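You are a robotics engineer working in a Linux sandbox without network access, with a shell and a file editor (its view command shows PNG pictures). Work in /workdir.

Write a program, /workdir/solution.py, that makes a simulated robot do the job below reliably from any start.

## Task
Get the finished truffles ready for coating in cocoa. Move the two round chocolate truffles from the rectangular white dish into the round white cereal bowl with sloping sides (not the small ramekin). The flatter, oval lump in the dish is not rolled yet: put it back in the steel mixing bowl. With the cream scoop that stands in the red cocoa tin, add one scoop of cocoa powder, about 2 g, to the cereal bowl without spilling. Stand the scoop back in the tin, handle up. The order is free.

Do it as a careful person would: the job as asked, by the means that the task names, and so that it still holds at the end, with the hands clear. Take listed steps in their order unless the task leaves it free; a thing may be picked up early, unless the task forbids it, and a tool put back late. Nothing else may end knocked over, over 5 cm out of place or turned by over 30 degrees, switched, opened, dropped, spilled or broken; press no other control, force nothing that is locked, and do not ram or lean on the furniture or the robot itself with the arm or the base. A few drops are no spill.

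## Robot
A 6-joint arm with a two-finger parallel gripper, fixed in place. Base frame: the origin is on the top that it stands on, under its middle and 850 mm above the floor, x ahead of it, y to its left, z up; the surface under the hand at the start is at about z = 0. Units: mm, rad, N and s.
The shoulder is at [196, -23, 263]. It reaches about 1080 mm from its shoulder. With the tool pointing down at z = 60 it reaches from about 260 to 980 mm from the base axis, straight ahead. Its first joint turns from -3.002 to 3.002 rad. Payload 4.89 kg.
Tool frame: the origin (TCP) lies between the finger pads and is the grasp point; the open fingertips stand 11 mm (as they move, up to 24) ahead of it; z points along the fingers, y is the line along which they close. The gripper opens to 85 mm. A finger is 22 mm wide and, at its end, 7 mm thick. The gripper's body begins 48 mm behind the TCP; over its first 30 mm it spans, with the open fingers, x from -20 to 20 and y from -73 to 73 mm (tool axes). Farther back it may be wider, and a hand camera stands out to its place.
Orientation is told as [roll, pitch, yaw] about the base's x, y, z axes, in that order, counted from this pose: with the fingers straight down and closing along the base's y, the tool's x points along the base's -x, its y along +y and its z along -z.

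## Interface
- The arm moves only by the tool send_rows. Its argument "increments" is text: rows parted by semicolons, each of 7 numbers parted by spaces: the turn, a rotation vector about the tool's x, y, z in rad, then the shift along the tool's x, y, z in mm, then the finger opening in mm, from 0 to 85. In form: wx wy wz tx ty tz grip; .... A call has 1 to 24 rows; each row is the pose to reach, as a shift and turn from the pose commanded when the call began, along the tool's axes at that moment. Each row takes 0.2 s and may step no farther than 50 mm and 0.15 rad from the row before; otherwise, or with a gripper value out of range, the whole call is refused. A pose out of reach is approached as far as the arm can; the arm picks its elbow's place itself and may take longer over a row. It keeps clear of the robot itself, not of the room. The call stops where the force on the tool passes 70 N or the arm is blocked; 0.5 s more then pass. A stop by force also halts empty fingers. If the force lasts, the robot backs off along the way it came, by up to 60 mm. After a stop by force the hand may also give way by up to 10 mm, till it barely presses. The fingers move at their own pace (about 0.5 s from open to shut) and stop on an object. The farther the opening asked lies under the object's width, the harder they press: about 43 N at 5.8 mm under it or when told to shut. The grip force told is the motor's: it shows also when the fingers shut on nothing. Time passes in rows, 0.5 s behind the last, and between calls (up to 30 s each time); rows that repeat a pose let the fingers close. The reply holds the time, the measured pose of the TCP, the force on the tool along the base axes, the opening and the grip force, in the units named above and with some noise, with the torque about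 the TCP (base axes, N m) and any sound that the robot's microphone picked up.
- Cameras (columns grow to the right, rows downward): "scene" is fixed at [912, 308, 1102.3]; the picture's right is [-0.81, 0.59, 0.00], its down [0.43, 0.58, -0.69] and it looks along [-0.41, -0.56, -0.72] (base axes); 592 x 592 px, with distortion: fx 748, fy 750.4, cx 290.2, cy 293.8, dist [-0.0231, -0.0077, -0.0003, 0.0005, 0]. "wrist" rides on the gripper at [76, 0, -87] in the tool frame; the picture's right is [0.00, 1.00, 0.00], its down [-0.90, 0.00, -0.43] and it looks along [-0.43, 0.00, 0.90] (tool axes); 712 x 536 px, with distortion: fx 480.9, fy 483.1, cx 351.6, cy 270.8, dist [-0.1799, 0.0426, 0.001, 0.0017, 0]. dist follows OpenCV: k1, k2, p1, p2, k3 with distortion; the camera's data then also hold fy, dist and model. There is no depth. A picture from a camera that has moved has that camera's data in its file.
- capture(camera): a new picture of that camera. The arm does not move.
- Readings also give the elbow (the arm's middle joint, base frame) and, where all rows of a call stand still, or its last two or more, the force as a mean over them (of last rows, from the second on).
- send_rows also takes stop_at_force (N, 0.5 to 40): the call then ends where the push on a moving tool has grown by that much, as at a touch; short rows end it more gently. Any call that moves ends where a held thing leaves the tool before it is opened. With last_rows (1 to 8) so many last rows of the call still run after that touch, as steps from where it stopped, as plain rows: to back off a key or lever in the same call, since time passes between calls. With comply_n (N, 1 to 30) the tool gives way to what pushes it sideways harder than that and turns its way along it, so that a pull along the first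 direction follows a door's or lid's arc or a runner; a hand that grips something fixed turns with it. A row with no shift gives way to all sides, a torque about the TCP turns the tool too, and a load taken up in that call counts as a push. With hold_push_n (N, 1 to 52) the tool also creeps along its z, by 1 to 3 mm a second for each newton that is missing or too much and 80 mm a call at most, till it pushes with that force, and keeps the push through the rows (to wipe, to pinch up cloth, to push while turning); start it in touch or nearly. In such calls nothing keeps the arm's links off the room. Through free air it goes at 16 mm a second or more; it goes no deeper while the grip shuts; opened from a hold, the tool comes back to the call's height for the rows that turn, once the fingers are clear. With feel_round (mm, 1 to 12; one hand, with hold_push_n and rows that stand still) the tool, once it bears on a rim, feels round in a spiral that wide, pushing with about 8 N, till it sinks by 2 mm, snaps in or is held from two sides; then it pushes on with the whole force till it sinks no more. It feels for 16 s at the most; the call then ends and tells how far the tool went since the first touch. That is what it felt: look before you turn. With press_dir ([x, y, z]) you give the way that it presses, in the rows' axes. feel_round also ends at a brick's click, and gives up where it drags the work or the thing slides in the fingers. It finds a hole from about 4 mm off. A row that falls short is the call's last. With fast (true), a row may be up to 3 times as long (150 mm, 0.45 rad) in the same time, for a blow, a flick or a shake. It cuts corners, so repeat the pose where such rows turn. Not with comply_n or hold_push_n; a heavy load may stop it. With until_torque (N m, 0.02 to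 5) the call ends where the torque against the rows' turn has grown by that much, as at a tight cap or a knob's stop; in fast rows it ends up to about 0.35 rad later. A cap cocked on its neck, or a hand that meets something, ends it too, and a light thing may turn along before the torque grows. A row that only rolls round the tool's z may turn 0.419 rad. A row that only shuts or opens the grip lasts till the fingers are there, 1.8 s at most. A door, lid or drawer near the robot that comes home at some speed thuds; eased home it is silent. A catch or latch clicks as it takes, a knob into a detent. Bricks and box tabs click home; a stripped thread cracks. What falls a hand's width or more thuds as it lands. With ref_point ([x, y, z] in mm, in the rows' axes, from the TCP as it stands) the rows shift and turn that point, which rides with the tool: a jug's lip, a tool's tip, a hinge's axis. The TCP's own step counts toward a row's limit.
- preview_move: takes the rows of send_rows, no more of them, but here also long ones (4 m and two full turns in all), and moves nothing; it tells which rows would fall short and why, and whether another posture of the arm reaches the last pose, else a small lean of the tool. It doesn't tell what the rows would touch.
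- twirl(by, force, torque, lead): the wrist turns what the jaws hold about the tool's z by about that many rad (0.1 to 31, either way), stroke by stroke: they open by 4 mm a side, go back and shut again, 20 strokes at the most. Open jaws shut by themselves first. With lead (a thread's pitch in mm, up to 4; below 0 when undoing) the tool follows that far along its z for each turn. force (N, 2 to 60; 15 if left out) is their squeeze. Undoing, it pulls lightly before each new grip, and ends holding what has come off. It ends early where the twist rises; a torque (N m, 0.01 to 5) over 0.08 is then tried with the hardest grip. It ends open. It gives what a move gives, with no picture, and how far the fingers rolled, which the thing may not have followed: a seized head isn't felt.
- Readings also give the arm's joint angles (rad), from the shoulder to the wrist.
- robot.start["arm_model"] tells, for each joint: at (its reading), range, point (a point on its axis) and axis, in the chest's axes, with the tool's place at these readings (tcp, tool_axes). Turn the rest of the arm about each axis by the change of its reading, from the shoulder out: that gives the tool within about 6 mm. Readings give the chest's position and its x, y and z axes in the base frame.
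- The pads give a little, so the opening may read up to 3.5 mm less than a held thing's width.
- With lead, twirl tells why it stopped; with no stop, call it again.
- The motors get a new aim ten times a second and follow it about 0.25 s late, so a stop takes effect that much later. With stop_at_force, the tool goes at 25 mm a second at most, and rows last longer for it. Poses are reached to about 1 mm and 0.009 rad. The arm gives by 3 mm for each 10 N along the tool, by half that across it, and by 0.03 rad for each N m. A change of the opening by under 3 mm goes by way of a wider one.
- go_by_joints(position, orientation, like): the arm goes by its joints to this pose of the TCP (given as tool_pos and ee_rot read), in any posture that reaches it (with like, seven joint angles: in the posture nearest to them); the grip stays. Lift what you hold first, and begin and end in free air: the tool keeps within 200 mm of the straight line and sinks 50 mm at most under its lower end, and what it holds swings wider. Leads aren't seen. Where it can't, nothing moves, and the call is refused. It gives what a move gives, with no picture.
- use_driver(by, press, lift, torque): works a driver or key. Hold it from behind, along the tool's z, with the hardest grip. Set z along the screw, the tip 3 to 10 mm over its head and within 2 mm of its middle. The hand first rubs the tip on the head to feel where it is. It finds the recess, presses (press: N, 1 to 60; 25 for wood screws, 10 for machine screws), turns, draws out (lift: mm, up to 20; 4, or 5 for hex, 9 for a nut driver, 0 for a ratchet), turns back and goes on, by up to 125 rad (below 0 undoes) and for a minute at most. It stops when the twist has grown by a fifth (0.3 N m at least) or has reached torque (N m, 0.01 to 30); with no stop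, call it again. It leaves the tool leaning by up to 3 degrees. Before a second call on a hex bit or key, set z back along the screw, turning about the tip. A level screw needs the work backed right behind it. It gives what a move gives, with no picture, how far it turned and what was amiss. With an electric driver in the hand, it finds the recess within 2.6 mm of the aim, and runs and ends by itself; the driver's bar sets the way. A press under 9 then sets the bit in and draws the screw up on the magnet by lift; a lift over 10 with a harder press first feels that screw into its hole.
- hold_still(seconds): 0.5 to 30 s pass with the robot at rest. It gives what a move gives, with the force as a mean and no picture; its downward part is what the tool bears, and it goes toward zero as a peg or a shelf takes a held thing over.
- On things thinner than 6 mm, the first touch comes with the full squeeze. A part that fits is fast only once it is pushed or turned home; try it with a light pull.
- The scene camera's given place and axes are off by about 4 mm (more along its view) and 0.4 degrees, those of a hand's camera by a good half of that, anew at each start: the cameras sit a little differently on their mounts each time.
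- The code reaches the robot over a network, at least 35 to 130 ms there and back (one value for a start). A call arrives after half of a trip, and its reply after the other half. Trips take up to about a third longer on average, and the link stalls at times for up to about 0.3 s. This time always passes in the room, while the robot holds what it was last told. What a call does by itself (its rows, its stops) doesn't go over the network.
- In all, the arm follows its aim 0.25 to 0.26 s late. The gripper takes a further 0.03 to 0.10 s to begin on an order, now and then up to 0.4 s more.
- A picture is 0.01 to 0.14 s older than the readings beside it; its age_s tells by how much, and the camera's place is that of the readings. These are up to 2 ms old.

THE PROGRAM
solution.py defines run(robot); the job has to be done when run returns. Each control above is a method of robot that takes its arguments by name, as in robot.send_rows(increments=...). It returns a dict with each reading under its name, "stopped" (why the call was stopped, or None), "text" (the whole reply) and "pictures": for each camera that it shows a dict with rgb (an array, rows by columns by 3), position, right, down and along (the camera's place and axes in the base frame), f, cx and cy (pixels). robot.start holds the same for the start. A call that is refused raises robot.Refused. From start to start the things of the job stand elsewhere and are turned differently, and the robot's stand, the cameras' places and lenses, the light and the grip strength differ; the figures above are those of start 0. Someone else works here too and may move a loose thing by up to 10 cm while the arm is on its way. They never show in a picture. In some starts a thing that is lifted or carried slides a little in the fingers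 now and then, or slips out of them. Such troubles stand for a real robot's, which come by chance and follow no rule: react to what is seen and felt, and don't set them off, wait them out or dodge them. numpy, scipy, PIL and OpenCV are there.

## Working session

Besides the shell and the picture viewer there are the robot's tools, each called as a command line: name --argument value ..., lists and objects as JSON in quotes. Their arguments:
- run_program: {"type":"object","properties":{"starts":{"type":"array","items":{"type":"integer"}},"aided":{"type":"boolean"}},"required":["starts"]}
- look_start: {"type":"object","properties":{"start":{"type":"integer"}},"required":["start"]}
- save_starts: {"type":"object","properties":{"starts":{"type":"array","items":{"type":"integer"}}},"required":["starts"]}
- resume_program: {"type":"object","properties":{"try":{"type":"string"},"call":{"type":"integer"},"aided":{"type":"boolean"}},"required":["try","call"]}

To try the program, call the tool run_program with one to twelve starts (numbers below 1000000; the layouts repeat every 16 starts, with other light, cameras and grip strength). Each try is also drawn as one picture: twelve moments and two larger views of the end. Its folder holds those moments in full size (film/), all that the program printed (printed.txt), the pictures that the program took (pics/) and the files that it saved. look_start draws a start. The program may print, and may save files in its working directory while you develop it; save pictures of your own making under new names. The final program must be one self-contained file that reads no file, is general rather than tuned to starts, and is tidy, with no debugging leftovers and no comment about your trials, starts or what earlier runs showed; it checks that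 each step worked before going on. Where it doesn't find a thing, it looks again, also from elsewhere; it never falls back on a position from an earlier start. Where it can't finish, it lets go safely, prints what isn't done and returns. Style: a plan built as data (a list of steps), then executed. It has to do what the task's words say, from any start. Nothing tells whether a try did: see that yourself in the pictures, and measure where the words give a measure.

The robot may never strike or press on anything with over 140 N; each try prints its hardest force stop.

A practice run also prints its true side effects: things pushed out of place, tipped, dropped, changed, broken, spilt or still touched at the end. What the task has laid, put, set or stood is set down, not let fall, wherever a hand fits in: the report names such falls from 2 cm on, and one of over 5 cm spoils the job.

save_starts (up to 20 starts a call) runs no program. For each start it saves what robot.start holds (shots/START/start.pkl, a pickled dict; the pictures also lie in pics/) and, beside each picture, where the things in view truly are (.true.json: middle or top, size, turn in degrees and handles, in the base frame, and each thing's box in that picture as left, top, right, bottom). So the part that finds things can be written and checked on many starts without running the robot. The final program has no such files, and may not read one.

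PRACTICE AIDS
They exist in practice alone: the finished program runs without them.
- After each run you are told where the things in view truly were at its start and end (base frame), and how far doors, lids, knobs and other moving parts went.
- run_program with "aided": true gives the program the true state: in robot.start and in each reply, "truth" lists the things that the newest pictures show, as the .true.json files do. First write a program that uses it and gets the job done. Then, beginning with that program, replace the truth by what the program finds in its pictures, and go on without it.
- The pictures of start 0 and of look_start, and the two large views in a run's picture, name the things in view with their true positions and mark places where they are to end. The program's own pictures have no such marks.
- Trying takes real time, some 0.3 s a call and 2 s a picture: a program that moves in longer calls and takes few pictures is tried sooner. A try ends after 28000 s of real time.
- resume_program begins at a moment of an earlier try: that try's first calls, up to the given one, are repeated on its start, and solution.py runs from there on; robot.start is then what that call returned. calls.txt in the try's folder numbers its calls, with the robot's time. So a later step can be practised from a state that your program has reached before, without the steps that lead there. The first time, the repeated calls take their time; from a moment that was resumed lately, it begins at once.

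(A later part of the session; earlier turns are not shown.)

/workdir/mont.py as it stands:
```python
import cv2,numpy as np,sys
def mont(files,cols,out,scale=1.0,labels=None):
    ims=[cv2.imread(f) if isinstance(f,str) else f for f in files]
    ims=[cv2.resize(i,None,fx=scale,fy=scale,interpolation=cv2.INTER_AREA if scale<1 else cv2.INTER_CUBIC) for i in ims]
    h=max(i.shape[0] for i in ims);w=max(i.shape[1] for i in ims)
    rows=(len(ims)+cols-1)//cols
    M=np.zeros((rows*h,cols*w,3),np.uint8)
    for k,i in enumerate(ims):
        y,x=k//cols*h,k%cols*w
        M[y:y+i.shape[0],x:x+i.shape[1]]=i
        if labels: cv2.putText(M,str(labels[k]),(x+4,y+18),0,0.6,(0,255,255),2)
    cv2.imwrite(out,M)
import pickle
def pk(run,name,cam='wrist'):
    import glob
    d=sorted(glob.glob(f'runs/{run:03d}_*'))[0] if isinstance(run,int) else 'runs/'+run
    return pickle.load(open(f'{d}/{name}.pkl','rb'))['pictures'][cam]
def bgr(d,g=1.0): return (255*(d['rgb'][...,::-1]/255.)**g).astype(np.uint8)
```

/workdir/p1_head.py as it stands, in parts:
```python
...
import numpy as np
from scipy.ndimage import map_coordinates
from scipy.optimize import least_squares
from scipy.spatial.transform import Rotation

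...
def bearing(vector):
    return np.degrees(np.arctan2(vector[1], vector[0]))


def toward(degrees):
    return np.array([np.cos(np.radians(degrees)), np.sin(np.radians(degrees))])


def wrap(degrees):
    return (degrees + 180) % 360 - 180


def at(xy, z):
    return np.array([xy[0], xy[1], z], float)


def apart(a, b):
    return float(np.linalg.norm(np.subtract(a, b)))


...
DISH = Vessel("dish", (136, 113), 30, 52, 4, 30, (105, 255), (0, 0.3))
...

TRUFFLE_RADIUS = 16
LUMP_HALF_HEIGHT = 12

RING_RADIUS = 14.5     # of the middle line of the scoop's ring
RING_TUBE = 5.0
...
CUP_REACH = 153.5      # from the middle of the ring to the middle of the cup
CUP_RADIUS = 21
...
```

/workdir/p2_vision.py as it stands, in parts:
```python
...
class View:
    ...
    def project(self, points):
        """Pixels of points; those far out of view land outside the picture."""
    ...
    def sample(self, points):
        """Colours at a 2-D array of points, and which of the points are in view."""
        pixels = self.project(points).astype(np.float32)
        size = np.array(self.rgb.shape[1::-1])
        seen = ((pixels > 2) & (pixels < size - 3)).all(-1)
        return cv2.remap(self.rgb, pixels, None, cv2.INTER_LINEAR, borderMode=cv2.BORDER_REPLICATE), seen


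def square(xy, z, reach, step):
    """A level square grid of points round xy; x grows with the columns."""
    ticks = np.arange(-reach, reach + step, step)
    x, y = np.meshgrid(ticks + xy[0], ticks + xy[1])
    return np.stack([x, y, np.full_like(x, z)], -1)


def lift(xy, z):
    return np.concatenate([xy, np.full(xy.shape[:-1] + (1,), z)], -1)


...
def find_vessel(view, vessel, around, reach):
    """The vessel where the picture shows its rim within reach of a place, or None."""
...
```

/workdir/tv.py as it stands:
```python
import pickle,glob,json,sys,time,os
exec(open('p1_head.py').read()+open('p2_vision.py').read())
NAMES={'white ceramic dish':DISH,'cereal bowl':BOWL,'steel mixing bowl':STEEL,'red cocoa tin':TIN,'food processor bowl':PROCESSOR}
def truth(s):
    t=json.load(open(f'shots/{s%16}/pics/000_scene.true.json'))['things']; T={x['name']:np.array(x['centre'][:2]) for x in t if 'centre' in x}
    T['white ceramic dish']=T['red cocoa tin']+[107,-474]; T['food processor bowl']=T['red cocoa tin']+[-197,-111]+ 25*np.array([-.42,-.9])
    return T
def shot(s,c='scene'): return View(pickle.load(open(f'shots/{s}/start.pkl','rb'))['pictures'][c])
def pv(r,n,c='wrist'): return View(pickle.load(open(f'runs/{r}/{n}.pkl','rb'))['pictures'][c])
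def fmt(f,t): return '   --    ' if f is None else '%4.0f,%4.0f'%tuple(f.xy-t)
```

View /workdir/v/a.png

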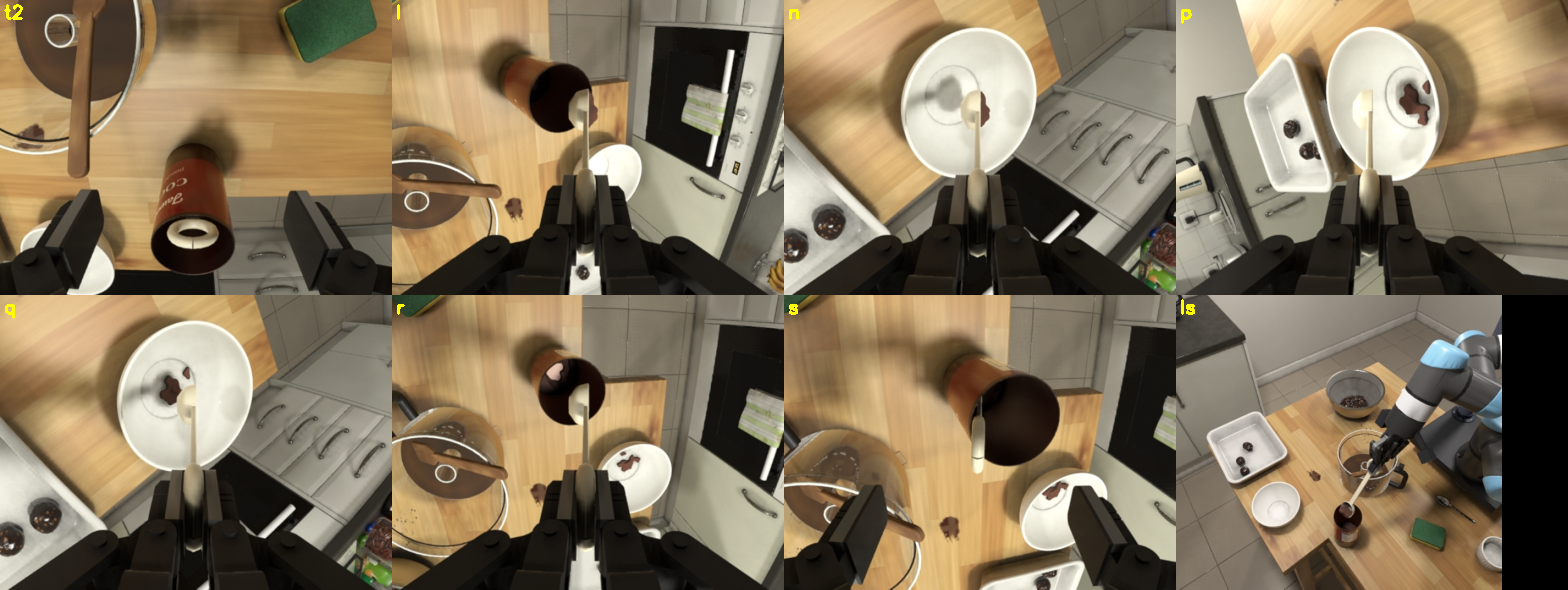

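View /workdir/v/b.png

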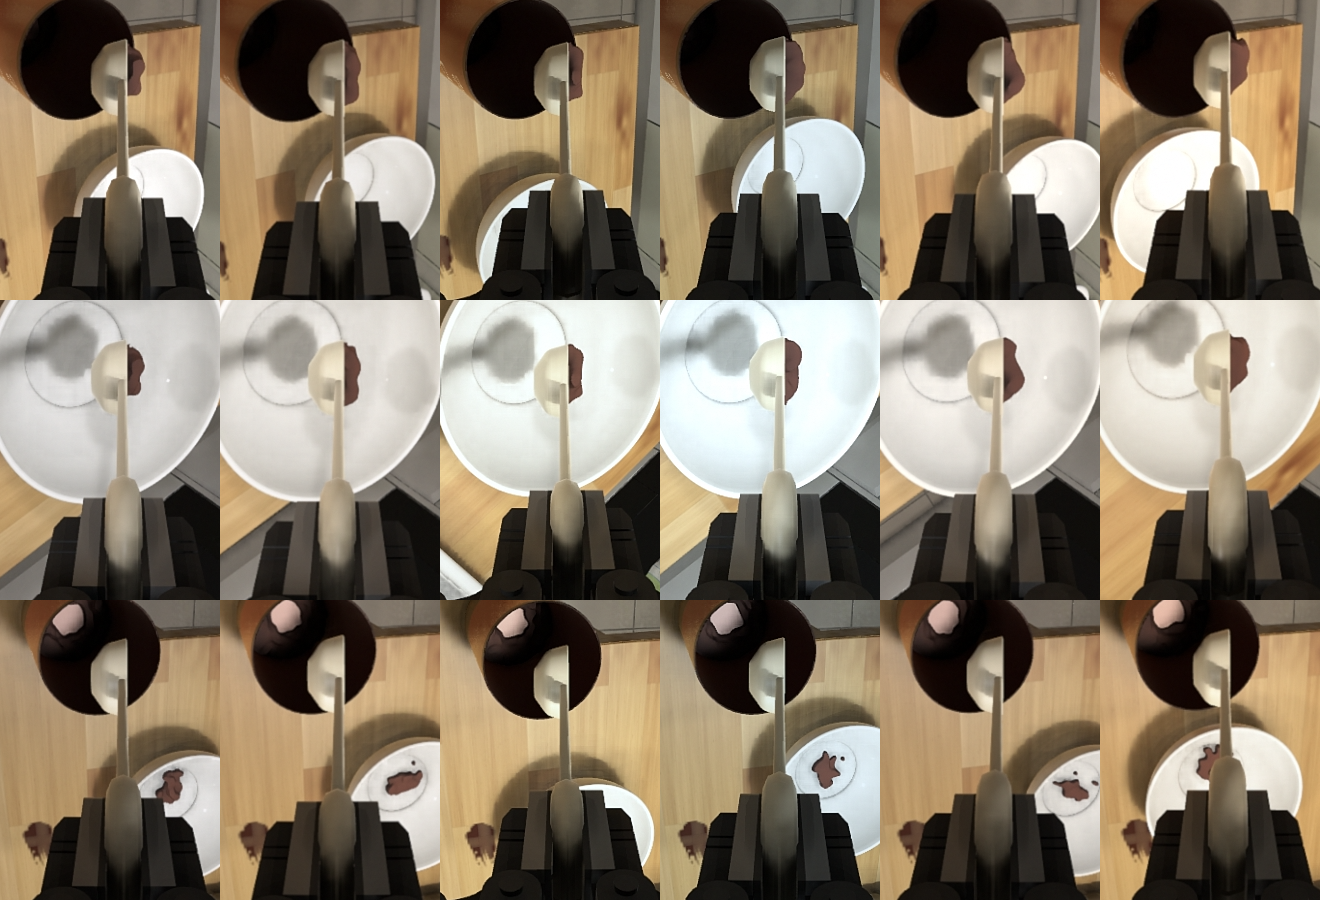

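```bash
cd /workdir && grep -h STOPPED runs/*/printed.txt | sed 's/[0-9.-]\+/N/g' | sort | uniq -c; cat runs/009_start0/printed.txt | cut -c1-260 | grep -A2 STOPPED; cat runs/009_start1/printed.txt | cut -c1-200| grep -A2 STOPPED; cat runs/009_start5/printed.txt | cut -c1-200| grep -A2 STOPPED; python3 - <<'EOF'
import pickle
s=pickle.load(open('shots/3/start.pkl','rb'))
print({k:v for k,v in s.items() if k not in('pictures','text','arm_model')})
r=pickle.load(open('runs/011_start22/r.pkl','rb'))
print(r.keys(),{k:v for k,v in r['pictures']['wrist'].items() if k!='rgb'})
print([t for t in r['truth'] if t['name']=='cream scoop'])
EOF
tail -5 runs/011_start22/calls.txt | cut -c1-300; cat runs/011_start22/printed.txt | cut -c1-400
```

```text
     10 STOPPED stopped in row N: the force on the tool changed by as much as was asked; the commanded pose now lies on the row's line, as far along as the tool got
STOPPED stopped in row 9: the force on the tool changed by as much as was asked; the commanded pose now lies on the row's line, as far along as the tool got
t=22.6 p=[636.6, -362.0, 32.0] F=[-0.5, -0.1, 1.2] w=25.5 gf=1.3 []stopped in row 9: the force on the tool changed by as much as was asked; the commanded pose now lies on the row's line, as far along as the tool got
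[([637.0, -363.0, 23.0], [[647.0, -375.0, 25.0], [649.0, -350.0, 19.0], [626.0, -350.0, 20.0], [625.0, -374.0, 26.0]], 40.0), ([683.0, -587.0, 21.0], [[697.0, -596.0, 19.0], [693.0, -574.0, 22.0], [671.0, -577.0, 15.0], [674.0, -601.0, 19.0]], 36.0), ([633.0, 
--
STOPPED stopped in row 8: the force on the tool changed by as much as was asked; the commanded pose now lies on the row's line, as far along as the tool got
t=39.4 p=[635.4, -396.9, 39.3] F=[0.0, 0.1, 0.6] w=27.6 gf=0.5 []stopped in row 8: the force on the tool changed by as much as was asked; the commanded pose now lies on the row's line, as far along as the tool got
[([638.0, -357.0, 23.0], [[651.0, -345.0, 19.0], [628.0, -343.0, 21.0], [625.0, -367.0, 26.0], [648.0, -370.0, 25.0]], 39.0), ([635.0, -399.0, 31.0], [[646.0, -412.0, 31.0], [645.0, -385.0, 32.0], [625.0, -387.0, 30.0], [626.0, -413.0, 29.0]], 47.0), ([633.0, 
--
STOPPED stopped in row 5: the force on the tool changed by as much as was asked; the commanded pose now lies on the row's line, as far along as the tool got
t=59.4 p=[247.9, -572.4, 53.3] F=[-0.1, 0.7, 1.2] w=23.7 gf=1.0 []stopped in row 5: the force on the tool changed by as much as was asked; the commanded pose now lies on the row's line, as far along as the tool got
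[([638.0, -358.0, 23.0], [[651.0, -347.0, 19.0], [628.0, -344.0, 21.0], [624.0, -369.0, 26.0], [647.0, -372.0, 25.0]], 39.0), ([636.0, -393.0, 24.0], [[649.0, -383.0, 24.0], [630.0, -378.0, 22.0], [623.0, -402.0, 23.0], [642.0, -408.0, 26.0]], 40.0), ([249.0, 
STOPPED stopped in row 9: the force on the tool changed by as much as was asked; the commanded pose now lies on the row's line, as far along as the tool got
t=23.4 p=[685.8, -269.7, 34.0] F=[0.5, -0.3, 0.0] w=26.9 gf=1.1 []stopped in row 9: the force on the tool changed by as much as was asked; the commanded pose now lies on the row's line, as far along a
[([686.0, -271.0, 25.0], [[696.0, -283.0, 28.0], [698.0, -259.0, 21.0], [675.0, -258.0, 22.0], [674.0, -282.0, 29.0]], 42.0), ([683.0, -587.0, 21.0], [[697.0, -596.0, 19.0], [693.0, -574.0, 22.0], [67
--
STOPPED stopped in row 9: the force on the tool changed by as much as was asked; the commanded pose now lies on the row's line, as far along as the tool got
t=44.0 p=[686.0, -305.9, 35.4] F=[0.6, 0.3, 0.8] w=27.9 gf=0.5 []stopped in row 9: the force on the tool changed by as much as was asked; the commanded pose now lies on the row's line, as far along as
[([687.0, -270.0, 23.0], [[698.0, -282.0, 25.0], [700.0, -258.0, 19.0], [676.0, -257.0, 21.0], [675.0, -281.0, 27.0]], 40.0), ([686.0, -306.0, 27.0], [[696.0, -319.0, 28.0], [695.0, -293.0, 29.0], [67
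--
STOPPED stopped in row 6: the force on the tool changed by as much as was asked; the commanded pose now lies on the row's line, as far along as the tool got
t=67.9 p=[279.9, -660.0, 50.2] F=[0.5, 0.9, 1.6] w=24.7 gf=1.2 []stopped in row 6: the force on the tool changed by as much as was asked; the commanded pose now lies on the row's line, as far along as
[([687.0, -271.0, 23.0], [[698.0, -283.0, 25.0], [700.0, -259.0, 19.0], [676.0, -258.0, 21.0], [675.0, -282.0, 27.0]], 40.0), ([686.0, -307.0, 24.0], [[696.0, -320.0, 24.0], [696.0, -293.0, 25.0], [67
STOPPED stopped in row 9: the force on the tool changed by as much as was asked; the commanded pose now lies on the row's line, as far along as the tool got
t=23.0 p=[647.2, -214.8, 31.8] F=[-0.2, -0.4, 0.5] w=26.4 gf=0.9 []stopped in row 9: the force on the tool changed by as much as was asked; the commanded pose now lies on the row's line, as far along 
[([647.0, -215.0, 23.0], [[658.0, -227.0, 26.0], [660.0, -203.0, 19.0], [637.0, -202.0, 20.0], [635.0, -226.0, 27.0]], 40.0), ([683.0, -487.0, 21.0], [[697.0, -496.0, 19.0], [693.0, -474.0, 22.0], [67
--
STOPPED stopped in row 8: the force on the tool changed by as much as was asked; the commanded pose now lies on the row's line, as far along as the tool got
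t=41.0 p=[647.0, -249.6, 39.6] F=[0.5, -0.3, 2.0] w=27.7 gf=0.8 []stopped in row 8: the force on the tool changed by as much as was asked; the commanded pose now lies on the row's line, as far along a
[([647.0, -207.0, 23.0], [[658.0, -220.0, 25.0], [659.0, -195.0, 19.0], [636.0, -195.0, 21.0], [635.0, -219.0, 27.0]], 40.0), ([647.0, -250.0, 31.0], [[657.0, -262.0, 31.0], [656.0, -236.0, 33.0], [63
--
STOPPED stopped in row 5: the force on the tool changed by as much as was asked; the commanded pose now lies on the row's line, as far along as the tool got
t=64.2 p=[305.3, -525.7, 53.1] F=[0.1, 0.4, 0.7] w=23.6 gf=1.4 []stopped in row 5: the force on the tool changed by as much as was asked; the commanded pose now lies on the row's line, as far along as
[([647.0, -208.0, 23.0], [[658.0, -220.0, 25.0], [659.0, -196.0, 19.0], [636.0, -196.0, 21.0], [635.0, -219.0, 27.0]], 40.0), ([646.0, -249.0, 24.0], [[657.0, -262.0, 25.0], [656.0, -236.0, 25.0], [63
{'stopped': None, 'clock': 0.0, 'tool_pos': [453.9, -59.2, 368.2], 'ee_rot': [-0.002, 0.0, 0.002], 'force': [0.4, -0.6, 0.8], 'wrist_torque': [0.0, 0.0, 0.01], 'width': 85.3, 'gripper_force': 0.1, 'joint angles': [-0.49, -0.267, 0.0, 1.998, 1.733, 1.573, -0.492], 'elbow': [-36.7, 56.3, 670.2], 'chest position': [-0.1, -0.1, 263.1], 'chest axes': [[1.0, -0.0002, 0.0], [0.0002, 1.0, 0.0], [0.0, 0.0, 1.0]]}
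dict_keys(['stopped', 'text', 'taken', 'truth', 'pictures']) {'position': array([467.3, -21.8, 435.1]), 'right': array([9.658e-01, 4.000e-04, 2.594e-01]), 'down': array([-0.1119, -0.9014,  0.4182]), 'along': array([ 0.2341, -0.4329, -0.8705]), 'f': 480.9, 'cx': 351.6, 'cy': 270.8, 'fy': 483.1, 'dist': array([-0.1799,  0.0426,  0.001 ,  0.0017,  0.    ]), 'model': 'radial', 'age_s': 0.038}
[{'name': 'cream scoop', 'centre': [508.0, -101.0, 268.0], 'size': [194.0, 44.0, 22.0], 'yaw': -178.0, 'tilt': 75, 'foot_top_z': [171.0, 365.0]}]
116 1197.3 s send_rows
117 1198.1 s send_rows
118 1198.1 s capture
119 1199.5 s send_rows
120 1199.6 s capture
B t=1148.2 p=[490.6, -100.0, 181.1] F=[0.7, 0.1, -0.1] w=8.3 gf=29.0 [([508.0, -103.0, 97.0], -178.0, 75)]
```

```bash
cd /workdir && cat >> p2_vision.py <<'EOF'


@dataclass(frozen=True, eq=False)
class Piece:
    """A piece of chocolate as seen from above."""
    xy: np.ndarray
    length: float
    width: float
    angle: float           # of its long axis
    shade: float           # its brightness over that of what it lies on

    @property
    def elongation(self):
        return self.length / self.width


def find_pieces(view, around, z, reach):
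    """The dark, truffle-sized things within reach of a place, taken to lie at height z."""
    step = 0.6
    grid = square(around, z, reach + 30, step)
    colours, seen = view.sample(grid)
    seen &= view.project(grid)[..., 1] < FINGERTIP_ROW * len(view.rgb)
    red = cv2.GaussianBlur(colours[..., 0], (0, 0), 1.0)
    side = int(56 / step)
    ground = cv2.morphologyEx(cv2.medianBlur(red.astype(np.uint8), 9), cv2.MORPH_CLOSE, np.ones((side, side)))
    shade = red / np.maximum(ground, 1)
    dark = binary_fill_holes(cv2.morphologyEx(np.uint8(shade < 0.62), cv2.MORPH_CLOSE, np.ones((5, 5))))
    cores = split_blobs(dark & seen, 9 / step, 24 / step)
    pieces = []
    for core in cores:
        level = np.percentile(shade[core], 40)
        mask = binary_fill_holes(core & (shade < level + 0.3 * (1 - level)))
        mask = cv2.morphologyEx(np.uint8(mask), cv2.MORPH_OPEN, cv2.getStructuringElement(cv2.MORPH_ELLIPSE, (9, 9)))
        if not mask.any() or not seen[cv2.dilate(mask, np.ones((7, 7))) > 0].all():
            continue
        hull = cv2.fillConvexPoly(np.zeros_like(mask), cv2.convexHull(cv2.findNonZero(mask)), 1)
        points = grid[hull > 0]
        middle = points.mean(0)
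        sight = (middle - view.origin) / apart(middle, view.origin)
        away = toward(bearing(sight))
        flat = (points - middle)[:, :2] @ (np.eye(2) - (1 + sight[2]) * np.outer(away, away))
        spread, axes = np.linalg.eigh(np.cov(flat.T))
        width, length = 4 * np.sqrt(spread)
        if 21 < width < 39 and 26 < length < 52 and level < 0.55 and apart(middle[:2], around) < reach:
            pieces.append(Piece(middle[:2], length, width, bearing(axes[:, 1]), level))
    return pieces


def split_blobs(mask, least_radius, least_gap):
    """One mask for each thick, roundish part of a mask, so that touching things come apart."""
    depth = cv2.distanceTransform(np.uint8(mask), cv2.DIST_L2, 5)
    peaks = np.argwhere((depth > least_radius) & (depth == cv2.dilate(depth, np.ones((15, 15)))))
    seeds = []
    for peak in sorted(peaks, key=lambda peak: -depth[tuple(peak)]):
        if all(apart(peak, seed) > least_gap for seed in seeds):
            seeds.append(peak)
    if not seeds:
        return []
    rows, columns = np.indices(mask.shape, np.float32)
    distances = [np.hypot(rows - row, columns - column) for row, column in seeds]
    nearest = np.argmin(distances, axis=0)
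    labels = cv2.connectedComponents(np.uint8(mask))[1]
    return [(nearest == i) & (labels == labels[tuple(seed)]) & (distances[i] < 1.3 * least_gap)
            for i, seed in enumerate(seeds)]


def piece_in_hand(view, tcp, axes):
    """How far ahead of the TCP a piece between the pads lies, or None if there is none."""
    ahead, across = np.meshgrid(np.arange(-30.0, 62), np.linspace(-7, 7, 9), indexing="ij")
    colours, _ = view.sample(tcp + np.stack([0 * ahead, across, ahead], -1) @ axes.T)
    dark = np.r_[False, median_filter(np.median(colours.max(-1), axis=1), 7) < 75, False]
    runs = np.flatnonzero(np.diff(dark)).reshape(-1, 2)
    for first, last in runs:
        near, far = ahead[first, 0], ahead[last - 1, 0]
        if far - near > 30 and near < 10 and far > 15:
            return (near + far) / 2
    return None


def outline_contrast(view, points, outwards, gap):
    """How much whiter the picture is just inside an outline than just outside it, from 0 to 1."""
    inner, seen = view.sample(points - gap * outwards)
    outer, _ = view.sample(points + gap * outwards)
    inner, outer = inner.min(-1), outer.min(-1)
    return (np.clip((inner - outer) / (inner + outer + 40), -0.1, 0.35) / 0.35 * seen).mean(-1)


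def handle_direction(ring, heading, tin):
    """From the ring down the handle, for a scoop whose cup is in the middle of the tin."""
    lean = tin.xy + 1.3 * np.moveaxis(toward(heading), 0, -1) - ring[..., :2]
    drop = np.sqrt(np.maximum(CUP_REACH ** 2 - (lean ** 2).sum(-1, keepdims=True), 1))
    return np.concatenate([lean, -drop], -1) / CUP_REACH


def ring_fit(views, tin, guesses, gap):
    """For each guess (x, y, z, heading) of the scoop's ring, how well the pictures agree."""
    ring, heading = guesses[:, :3], guesses[:, 3]
    along = handle_direction(ring, heading, tin)
    side = np.cross(lift(toward(heading).T, 0), along)
    side /= np.linalg.norm(side, axis=1, keepdims=True)
    cos, sin = toward(np.arange(25, 336, 5.0))[:, None, :, None]
    radial = cos * along[:, None] + sin * side[:, None]
    tangent = cos * side[:, None] - sin * along[:, None]
    middle = ring[:, None] + RING_RADIUS * radial
    fits = []
    for view in views:
        out = np.cross(tangent, middle - view.origin)
        out *= np.sign((out * radial).sum(-1, keepdims=True)) / np.linalg.norm(out, axis=-1, keepdims=True)
        fits.append(outline_contrast(view, middle + RING_TUBE * out, out, gap))
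    return np.mean(fits, axis=0)


def find_ring(views, tin):
    """Middle of the scoop's ring above the tin and the way the cup faces, or None."""
    lean, radius, z, twist = (grid.ravel() for grid in np.meshgrid(
        np.arange(0, 360, 4.0), np.arange(26, 47, 3.0), np.arange(166, 187, 4.0), np.arange(-60, 61, 20.0)))
    guesses = np.c_[tin.xy + radius[:, None] * toward(lean).T, z, lean - 180 + twist]
    fits = np.concatenate([ring_fit(views, tin, part, 2.5) for part in np.array_split(guesses, 10)])
    best = guesses[fits.argmax()]
    moves = np.stack(np.meshgrid(*[np.arange(-3, 4)] * 4), -1).reshape(-1, 4) * [1, 1, 1, 4]
    for size, gap in ((1.5, 2.5), (0.8, 1.8), (0.4, 1.2), (0.2, 1.2)):
        guesses = best + size * moves
        fits = ring_fit(views, tin, guesses, gap)
        best = guesses[fits > fits.max() - 0.01].mean(0)
    return (best[:3], wrap(best[3])) if fits.max() > 0.45 else None


def find_cup(view, tcp, axes, expected):
    """The cup's middle in tool axes, seen from the side against the tin's mouth, or None."""
    swing, sway = (grid.ravel() for grid in np.meshgrid(np.arange(-45, 46, 1.0), np.arange(-8, 8.1, 0.5)))
    places = np.c_[swing, sway + expected[1], np.sqrt(np.dot(expected, expected) - swing ** 2)]
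    middles = tcp + places @ axes.T
    sideways = np.cross(axes[:, 1], middles - view.origin)
    sideways /= np.linalg.norm(sideways, axis=1, keepdims=True)
    cos, sin = toward(np.arange(-85, 86, 5.0))[:, None, :, None]
    out = sin * sideways[:, None] - cos * axes[:, 1]
    fits = outline_contrast(view, middles[:, None] + (CUP_RADIUS - 1.5) * out, out, 2.0)
    return places[fits > fits.max() - 0.03].mean(0) if fits.max() > 0.55 else None
EOF
python3 - <<'EOF'
s=open('/workdir/p1_head.py').read()
s=s.replace("from scipy.ndimage import map_coordinates\nfrom scipy.optimize import least_squares\n","from scipy.ndimage import binary_fill_holes, median_filter\n")
s=s.replace("TRUFFLE_RADIUS = 16\n","FINGERTIP_ROW = 0.58   # share of the wrist picture's height that the fingers leave free\n\nTRUFFLE_RADIUS = 16\n")
open('/workdir/p1_head.py','w').write(s)
EOF
cat > t4.py <<'EOF'
from tv import *
def tr(r,n): return pickle.load(open(f'runs/{r}/{n}.pkl','rb'))['truth']
for s in range(20,32):
    r=f'011_start{s}'; T=truth(s); 
    for n in ['d0','d1','d2']:
        v=pv(r,n); t=time.time()
        d=find_vessel(v,DISH,T['white ceramic dish']+[20,-30],120)
        P=find_pieces(v,T['white ceramic dish'],19,150)
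        tt=[np.array(x['centre'][:2]) for x in tr(r,n) if x['name'] in('chocolate truffle','truffle mix lump')]
        print(s,n,fmt(d,T['white ceramic dish']),'|',' | '.join('%4.1f,%4.1f %4.1fx%4.1f a%4.0f s%.2f'%(*min((p.xy-q for q in tt),key=np.linalg.norm),p.length,p.width,p.angle%180,p.shade) for p in sorted(P,key=lambda p:p.xy[1])),round(time.time()-t,1))
EOF
python3 t4.py
```

```text
20 d0   -1,  -1 | -1.4, 0.5 44.4x31.3 a 106 s0.31 | -0.3, 0.4 34.5x29.0 a  69 s0.41 | -0.4,-0.2 39.5x32.1 a  69 s0.31 | 20.7,27.2 44.3x21.2 a 162 s0.54 1.0
20 d1   -2,   1 | -80.2,-84.0 42.7x32.6 a 101 s0.49 | -2.1, 1.7 44.8x31.5 a 108 s0.26 | -1.1, 0.4 33.2x31.3 a  54 s0.26 0.6
20 d2   -1,  -3 | -0.8, 0.6 32.8x31.1 a 100 s0.29 | -0.3, 0.5 34.9x32.9 a  71 s0.27 0.6
21 d0    2,  -1 |  1.5, 0.2 44.9x31.4 a 107 s0.33 |  3.0,-0.4 34.6x29.1 a  69 s0.43 |  2.7,-0.3 39.4x32.1 a  73 s0.31 0.9
21 d1   -2,   3 | -80.5,-83.7 39.2x31.5 a 115 s0.50 | -2.1, 4.0 45.0x31.1 a 110 s0.27 | -1.0, 2.0 33.7x31.6 a  51 s0.28 0.9
21 d2   -3,  -8 | -0.8, 0.7 34.3x31.3 a  90 s0.29 | -0.4, 1.3 35.6x33.2 a  77 s0.27 0.8
22 d0   -1,  -0 | -1.7, 0.9 44.4x31.2 a 106 s0.33 | -0.3, 0.9 34.3x28.7 a  70 s0.43 | -0.7,-0.8 35.7x32.6 a  61 s0.31 1.0
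22 d1   -0,   1 | -78.7,-83.8 40.3x31.1 a 108 s0.50 | -0.5, 2.9 44.8x30.8 a 110 s0.27 |  0.6, 1.3 33.4x31.3 a  54 s0.28 0.8
22 d2   -0,  -7 | -0.1, 1.0 32.9x31.2 a  99 s0.29 |  0.5, 1.5 35.2x33.1 a  73 s0.28 0.8
23 d0    1,  -1 |  0.3, 0.6 43.3x30.8 a 107 s0.32 | -0.4,-0.1 33.4x27.0 a  73 s0.47 | -0.6,-1.9 38.5x31.3 a  69 s0.34 0.6
23 d1    1,  -1 | -74.6,-84.3 40.1x33.0 a 106 s0.51 |  0.8, 0.6 43.9x30.9 a 108 s0.25 |  0.5,-1.5 32.7x30.7 a  56 s0.27 0.7
23 d2    3,   0 |  1.9, 0.9 31.7x29.6 a 102 s0.31 |  1.8,-1.4 33.4x31.9 a  65 s0.27 0.8
24 d0   -2,   1 | -2.1, 1.8 44.5x31.3 a 105 s0.34 | -0.9, 1.3 33.9x28.5 a  69 s0.46 | -1.0, 0.6 39.6x31.9 a  69 s0.34 0.6
24 d1    0,   1 | -77.7,-84.5 40.7x31.6 a 108 s0.51 | -0.0, 2.1 44.7x30.8 a 110 s0.27 |  0.8,-0.5 33.6x31.4 a  50 s0.28 0.7
24 d2    1,  -9 |  0.5,-1.4 32.4x31.2 a 100 s0.30 |  1.1,-1.1 35.1x32.8 a  70 s0.27 0.7
25 d0    1,  -2 |  0.6,-0.3 44.3x31.5 a 106 s0.32 |  1.7,-1.5 34.8x28.9 a  70 s0.42 |  0.9,-3.6 36.4x32.6 a  75 s0.29 0.8
25 d1   -2,   2 | -80.1,-82.1 40.1x31.3 a 111 s0.51 | -2.6, 3.2 44.7x31.6 a 108 s0.25 | -1.8, 0.6 33.3x31.2 a  55 s0.27 0.8
25 d2   -1,  -6 | -1.1, 0.5 32.1x30.7 a 112 s0.29 | -0.6, 0.4 34.9x32.5 a  73 s0.27 0.7
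26 d0    7,  -1 |  6.3,-0.7 44.5x31.4 a 106 s0.35 |  8.2,-0.5 33.6x28.1 a  68 s0.47 |  9.4, 2.9 50.2x30.9 a  69 s0.37 0.8
26 d1   -6,   3 | -84.6,-82.2 39.9x29.9 a 111 s0.51 | -6.4, 4.2 45.1x30.9 a 110 s0.27 | -4.9, 2.0 33.4x31.3 a  57 s0.29 0.7
26 d2   -6,   1 | -5.0, 0.3 32.9x31.4 a 108 s0.30 | -4.3, 1.5 35.3x33.4 a  72 s0.28 0.6
27 d0    3,  -0 |  2.0, 0.8 44.5x31.4 a 105 s0.32 |  3.2,-0.1 34.3x28.8 a  69 s0.43 |  2.6,-1.9 35.7x32.6 a  62 s0.30 0.7
27 d1   -2,   4 | -79.4,-81.5 38.6x31.0 a 120 s0.51 | -2.6, 5.1 44.6x31.4 a 109 s0.26 | -1.6, 2.7 33.5x31.2 a  59 s0.27 0.6
27 d2   -2,   0 | -1.7, 2.1 32.5x30.9 a 109 s0.30 | -1.2, 2.1 34.9x32.7 a  76 s0.27 0.8
28 d0    0,  -1 |  0.1,-0.0 44.3x31.1 a 106 s0.32 |  1.1,-0.3 34.4x28.7 a  71 s0.43 |  0.7,-0.6 39.3x32.1 a  71 s0.32 0.7
28 d1   -1,  -2 | -79.5,-88.6 40.9x32.9 a 109 s0.50 | -0.9,-0.6 44.7x30.7 a 110 s0.27 | -0.2,-2.5 33.6x31.3 a  45 s0.28 0.7
28 d2    0, -12 |  0.5,-2.9 33.4x31.3 a  95 s0.29 |  0.8,-2.5 35.3x33.2 a  75 s0.27 0.7
29 d0   -2,  -4 | -2.2,-2.4 44.1x31.4 a 105 s0.31 | -1.2,-3.9 34.4x28.4 a  71 s0.44 | -1.3,-6.6 34.6x32.4 a  48 s0.30 1.0
29 d1    1,   2 | -77.3,-83.2 39.9x32.4 a 105 s0.51 |  0.3, 2.7 44.4x31.3 a 108 s0.26 |  1.2,-0.1 33.4x31.3 a  47 s0.27 0.7
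29 d2    3,  -6 |  2.0,-0.1 32.3x30.6 a 107 s0.30 |  2.8,-0.5 34.8x32.6 a  69 s0.26 0.5
30 d0   -2,  -6 | -2.1,-5.0 44.4x31.3 a 106 s0.34 | -0.8,-5.2 33.8x28.4 a  68 s0.46 | -1.0,-5.1 39.7x31.9 a  72 s0.33 | 17.5,21.9 46.5x21.1 a 158 s0.54 0.6
30 d1    1,   2 | -77.2,-82.9 40.3x31.7 a 108 s0.51 |  0.6, 3.4 44.9x30.9 a 110 s0.27 |  1.6, 2.0 33.6x31.3 a  55 s0.27 0.7
30 d2    0,   0 |  1.0, 1.3 32.7x31.3 a 100 s0.30 |  1.7, 1.8 35.2x32.9 a  73 s0.27 0.7
31 d0    1,   0 |  1.0, 1.5 44.0x31.1 a 106 s0.32 |  1.8, 0.9 34.0x29.2 a  69 s0.40 |  0.8,-2.9 34.7x32.5 a  50 s0.30 0.6
31 d1   -1,   2 | -79.8,-83.3 42.6x32.0 a 101 s0.50 | -1.8, 3.1 44.3x30.7 a 110 s0.26 | -1.2, 0.5 32.9x31.2 a  53 s0.28 1.1
31 d2   -1,  -8 | -0.4, 0.2 32.5x30.7 a 102 s0.31 | -0.2,-0.4 34.6x32.8 a  70 s0.29 0.6
```

```bash
cd /workdir && python3 - <<'EOF'
s=open('p2_vision.py').read()
a=s.index('def find_pieces'); b=s.index('def piece_in_hand')
s=s[:a]+'''def trace_piece(view, xy, z):
    """The piece round a place, from the sharp edge of its outline, or None."""
    middle = at(xy, z)
    sight = (middle - view.origin) / apart(middle, view.origin)
    away = toward(bearing(sight))
    stretch = np.eye(2) - (1 + 1 / sight[2]) * np.outer(away, away)
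    angles, radii = np.arange(0, 360, 6.0), np.arange(0, 32, 0.4)
    spokes = toward(angles).T
    waves = np.c_[np.ones(len(angles)), spokes, toward(2 * angles).T]
    for _ in range(3):
        points = lift(xy + radii[None, :, None] * (spokes @ stretch)[:, None], z)
        if view.project(points[:, radii < 24])[..., 1].max() > FINGERTIP_ROW * len(view.rgb):
            return None
        colours, seen = view.sample(points)
        red = grey_opening(colours[..., 0], (3, 11))
        rise = (np.roll(red, -3, 1) - np.roll(red, 3, 1)) / np.sqrt(np.roll(red, 3, 1) + 20)
        rise *= seen & (radii > 8) & (radii < 29)
        edge = rise.argmax(1)
        shape = np.r_[np.median(radii[edge]), np.zeros(4)]
        for spread in (6, 4, 3, 2, 1.5, 1, 1):
            weighted = waves.T / (1 + ((radii[edge] - waves @ shape) / spread) ** 2)
            shape = np.linalg.solve(weighted @ waves, weighted @ radii[edge])
        xy = xy + shape[1:3] @ stretch
    spoke = np.arange(len(angles))
    inner, outer = red[spoke, edge - 4], red[spoke, edge + 4]
    sharp = (inner < 0.72 * outer) & (np.abs(radii[edge] - waves @ shape) < 2.5)
    oval = np.hypot(*shape[3:])
    length, width = 2 * (shape[0] + oval), 2 * (shape[0] - oval)
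    if sharp.mean() < 0.6 or not (22 < width < 39 and 27 < length < 52):
        return None
    return Piece(xy, length, width, bearing(shape[3:]) / 2, np.median(red[:, radii < 10]) / np.median(outer))


def find_pieces(view, around, z, reach):
    """The dark, truffle-sized things within reach of a place, taken to lie at height z."""
    grid = square(around, z, reach + 30, 1.0)
    colours, seen = view.sample(grid)
    red = cv2.medianBlur(colours[..., 0].astype(np.uint8), 7)
    ground = cv2.morphologyEx(red, cv2.MORPH_CLOSE, np.ones((56, 56)))
    depth = cv2.distanceTransform(np.uint8((red < 0.6 * ground) & seen), cv2.DIST_L2, 5)
    peaks = np.argwhere((depth > 7) & (depth == cv2.dilate(depth, np.ones((11, 11)))))
    pieces = []
    for row, column in sorted(peaks, key=lambda peak: red[tuple(peak)])[:40]:
        xy = grid[row, column, :2]
        piece = all(apart(xy, other.xy) > 18 for other in pieces) and trace_piece(view, xy, z)
        if piece and apart(piece.xy, around) < reach and all(apart(piece.xy, other.xy) > 18 for other in pieces):
            pieces.append(piece)
    return pieces


'''+s[b:]
open('p2_vision.py','w').write(s)
s=open('/workdir/p1_head.py').read()
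s=s.replace("binary_fill_holes, median_filter","grey_opening, median_filter")
open('/workdir/p1_head.py','w').write(s)
EOF
python3 t4.py
```

```text
20 d0   -1,  -1 | -1.6, 0.3 44.0x29.5 a 108 s0.25 | -0.5, 0.1 35.6x30.7 a  72 s0.37 | -0.9,-1.4 38.9x31.8 a  64 s0.31 0.5
20 d1   -2,   1 | -2.5, 1.4 44.4x29.6 a 110 s0.28 | -1.1, 0.4 32.8x31.7 a  64 s0.31 | -0.7,-0.1 34.3x32.3 a   9 s0.34 0.4
20 d2   -1,  -3 | -1.3, 0.4 34.5x30.7 a  82 s0.35 | -0.1, 0.4 34.5x32.1 a  74 s0.36 0.3
21 d0    2,  -1 |  1.3,-0.0 44.1x29.6 a 109 s0.26 |  2.9,-0.6 35.9x31.1 a  70 s0.39 |  2.2,-1.6 39.1x32.1 a  63 s0.32 0.4
21 d1   -2,   3 | -2.7, 3.5 44.9x30.0 a 109 s0.29 | -1.1, 2.1 33.4x31.8 a  53 s0.32 | -1.1,-0.2 35.2x28.3 a  15 s0.35 0.5
21 d2   -3,  -8 | -1.2, 0.1 35.1x31.1 a  81 s0.34 | -0.4, 1.3 35.1x32.6 a  81 s0.35 0.5
22 d0   -1,  -0 | -2.0, 0.7 43.9x29.6 a 109 s0.26 | -0.4, 0.8 35.8x30.9 a  72 s0.40 | -0.8,-0.5 38.8x31.9 a  63 s0.34 0.4
22 d1   -0,   1 | -1.0, 2.3 44.2x29.6 a 109 s0.30 |  0.7, 1.4 33.0x31.2 a  72 s0.34 |  0.5,-1.0 35.6x28.8 a  20 s0.34 0.5
22 d2   -0,  -7 | -0.3, 0.6 34.2x31.1 a  85 s0.34 |  0.7, 1.3 34.9x32.4 a  74 s0.36 0.4
23 d0    1,  -1 |  0.0, 0.7 43.0x29.2 a 109 s0.24 | -0.2,-0.5 34.5x29.6 a  73 s0.43 | -0.9,-3.1 37.7x31.1 a  65 s0.32 0.5
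23 d1    1,  -1 |  0.5, 0.4 43.7x29.2 a 110 s0.27 |  0.3,-1.6 32.5x30.8 a  52 s0.30 |  0.1,-3.3 34.3x31.9 a  36 s0.32 0.5
23 d2    3,   0 |  1.6, 1.0 33.3x29.3 a  91 s0.36 |  2.1,-1.3 32.9x30.9 a  75 s0.34 0.5
24 d0   -2,   1 | -2.3, 1.7 43.8x29.5 a 108 s0.27 | -1.0, 0.8 35.8x30.8 a  72 s0.43 | -1.3,-0.6 38.9x31.8 a  64 s0.34 0.6
24 d1    0,   1 | -0.7, 1.6 44.1x29.6 a 109 s0.30 |  0.7,-0.4 33.1x31.7 a  56 s0.33 |  0.5,-2.0 36.3x30.8 a  19 s0.33 0.5
24 d2    1,  -9 |  0.5,-2.0 33.7x31.1 a  85 s0.34 |  1.4,-1.2 34.8x32.2 a  75 s0.33 0.5
25 d0    1,  -2 |  0.4,-0.2 44.2x29.5 a 110 s0.24 |  1.3,-1.9 35.1x30.4 a  71 s0.38 |  1.0,-3.7 38.9x31.7 a  63 s0.31 0.6
25 d1   -2,   2 | -3.0, 3.0 44.7x30.1 a 110 s0.26 | -1.8, 0.6 32.6x31.3 a  71 s0.30 | -1.8,-1.7 34.9x28.9 a  11 s0.33 0.5
25 d2   -1,  -6 | -1.4, 0.0 33.2x30.4 a  80 s0.33 | -0.4, 0.3 34.1x31.9 a  71 s0.34 0.5
26 d0    7,  -1 |  6.1,-0.6 43.8x29.7 a 109 s0.28 |  7.9,-1.2 35.4x30.7 a  70 s0.45 |  7.3,-2.4 39.3x32.0 a  63 s0.35 0.6
26 d1   -6,   3 | -6.8, 3.8 44.3x29.8 a 110 s0.30 | -4.9, 2.2 33.3x31.5 a  76 s0.33 | -4.7, 1.2 33.8x30.9 a  10 s0.34 0.4
26 d2   -6,   1 | -5.2,-0.5 33.1x31.6 a  84 s0.36 | -4.1, 1.3 35.2x32.4 a  76 s0.37 0.4
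27 d0    3,  -0 |  1.7, 0.7 43.8x29.7 a 109 s0.25 |  3.0,-0.4 35.6x30.7 a  71 s0.40 |  2.5,-1.8 38.7x32.0 a  63 s0.32 0.5
27 d1   -2,   4 | -2.9, 4.8 44.2x29.5 a 109 s0.28 | -1.5, 2.8 33.0x31.3 a  68 s0.31 | -2.2,-0.0 35.5x28.2 a  16 s0.31 0.3
27 d2   -2,   0 | -1.9, 1.2 32.5x31.0 a  73 s0.35 | -1.1, 2.0 34.3x32.2 a  78 s0.34 0.4
28 d0    0,  -1 | -0.2, 0.0 43.7x29.4 a 109 s0.26 |  1.1,-0.6 35.8x31.0 a  71 s0.41 |  0.3,-1.8 38.9x32.0 a  62 s0.35 0.6
28 d1   -1,  -2 | -1.5,-1.1 44.3x29.7 a 110 s0.29 | -0.3,-2.5 33.2x31.8 a  45 s0.34 |  0.2,-3.1 34.1x31.7 a  13 s0.39 0.5
28 d2    0, -12 |  0.2,-3.1 35.4x31.0 a  86 s0.34 |  1.0,-2.6 35.0x32.4 a  75 s0.36 0.3
29 d0   -2,  -4 | -2.4,-2.5 43.5x29.5 a 109 s0.24 | -1.1,-4.1 35.8x30.4 a  72 s0.41 | -1.2,-5.6 38.6x31.9 a  65 s0.32 0.5
29 d1    1,   2 | -0.0, 2.7 44.1x29.5 a 109 s0.28 |  1.2,-0.0 33.3x31.4 a  47 s0.32 |  1.6,-2.9 36.0x28.7 a  23 s0.31 0.5
29 d2    3,  -6 |  1.7,-0.4 33.1x31.0 a  78 s0.35 |  3.1,-0.5 34.2x32.0 a  72 s0.33 0.5
30 d0   -2,  -6 | -2.5,-5.1 44.1x29.6 a 109 s0.26 | -1.0,-5.3 35.4x30.9 a  69 s0.42 | -1.5,-6.6 38.5x32.1 a  63 s0.33 0.5
30 d1    1,   2 |  0.0, 3.0 44.5x29.6 a 109 s0.29 |  1.7, 2.2 33.0x31.7 a  74 s0.32 |  1.2,-0.7 35.5x28.2 a  15 s0.32 0.5
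30 d2    0,   0 |  1.1, 0.8 33.2x31.0 a  84 s0.33 |  1.8, 1.7 35.0x32.5 a  77 s0.33 0.4
31 d0    1,   0 |  0.8, 1.5 43.3x29.2 a 109 s0.26 |  1.7, 0.2 35.7x30.7 a  71 s0.38 |  0.9,-1.7 39.2x31.8 a  64 s0.34 0.6
31 d1   -1,   2 | -2.4, 2.6 44.0x29.4 a 109 s0.29 | -1.1, 0.5 32.9x31.2 a  71 s0.32 | -1.4,-1.2 34.9x30.7 a  16 s0.36 0.5
31 d2   -1,  -8 | -0.7, 0.0 34.9x30.1 a  87 s0.36 |  0.0,-0.4 34.3x31.9 a  76 s0.38 0.5
```

```bash
cd /workdir && cat > t5.py <<'EOF'
from tv import *
from mont import mont
def crop(v,p,z=19):
    c=v.project(at(p.xy,z)); d=apart(v.origin,at(p.xy,z)); h=int(34*481/d); k=200/(2*h)
    M=np.array([[k,0,100-k*c[0]],[0,k,100-k*c[1]]]); im=cv2.warpAffine(np.uint8(255*(v.rgb[...,::-1]/255)**0.7),M,(200,200),flags=cv2.INTER_CUBIC)
    s=(at(p.xy,z)-v.origin)/d; aw=toward(bearing(s)); st=np.eye(2)-(1+1/s[2])*np.outer(aw,aw)
    a=np.arange(0,360,10.); r=(p.length+p.width)/4+(p.length-p.width)/4*np.cos(np.radians(2*(a-p.angle)))
    q=v.project(lift(p.xy+(r[:,None]*toward(a).T)@st,z))*k+M[:,2]
    for x in q: cv2.circle(im,tuple(map(int,x)),1,(0,255,0),-1)
    return im
if __name__=='__main__':
  o=[]
  for s in (20,23,27):
    for n in ['d0','d1','d2']:
        v=pv(f'011_start{s}',n)
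        o+=[crop(v,p) for p in sorted(find_pieces(v,truth(s)['white ceramic dish'],19,150),key=lambda p:p.xy[1])]
  mont(o,8,'v/a.png')
EOF
python3 t5.py
```

```text
(no output)
```

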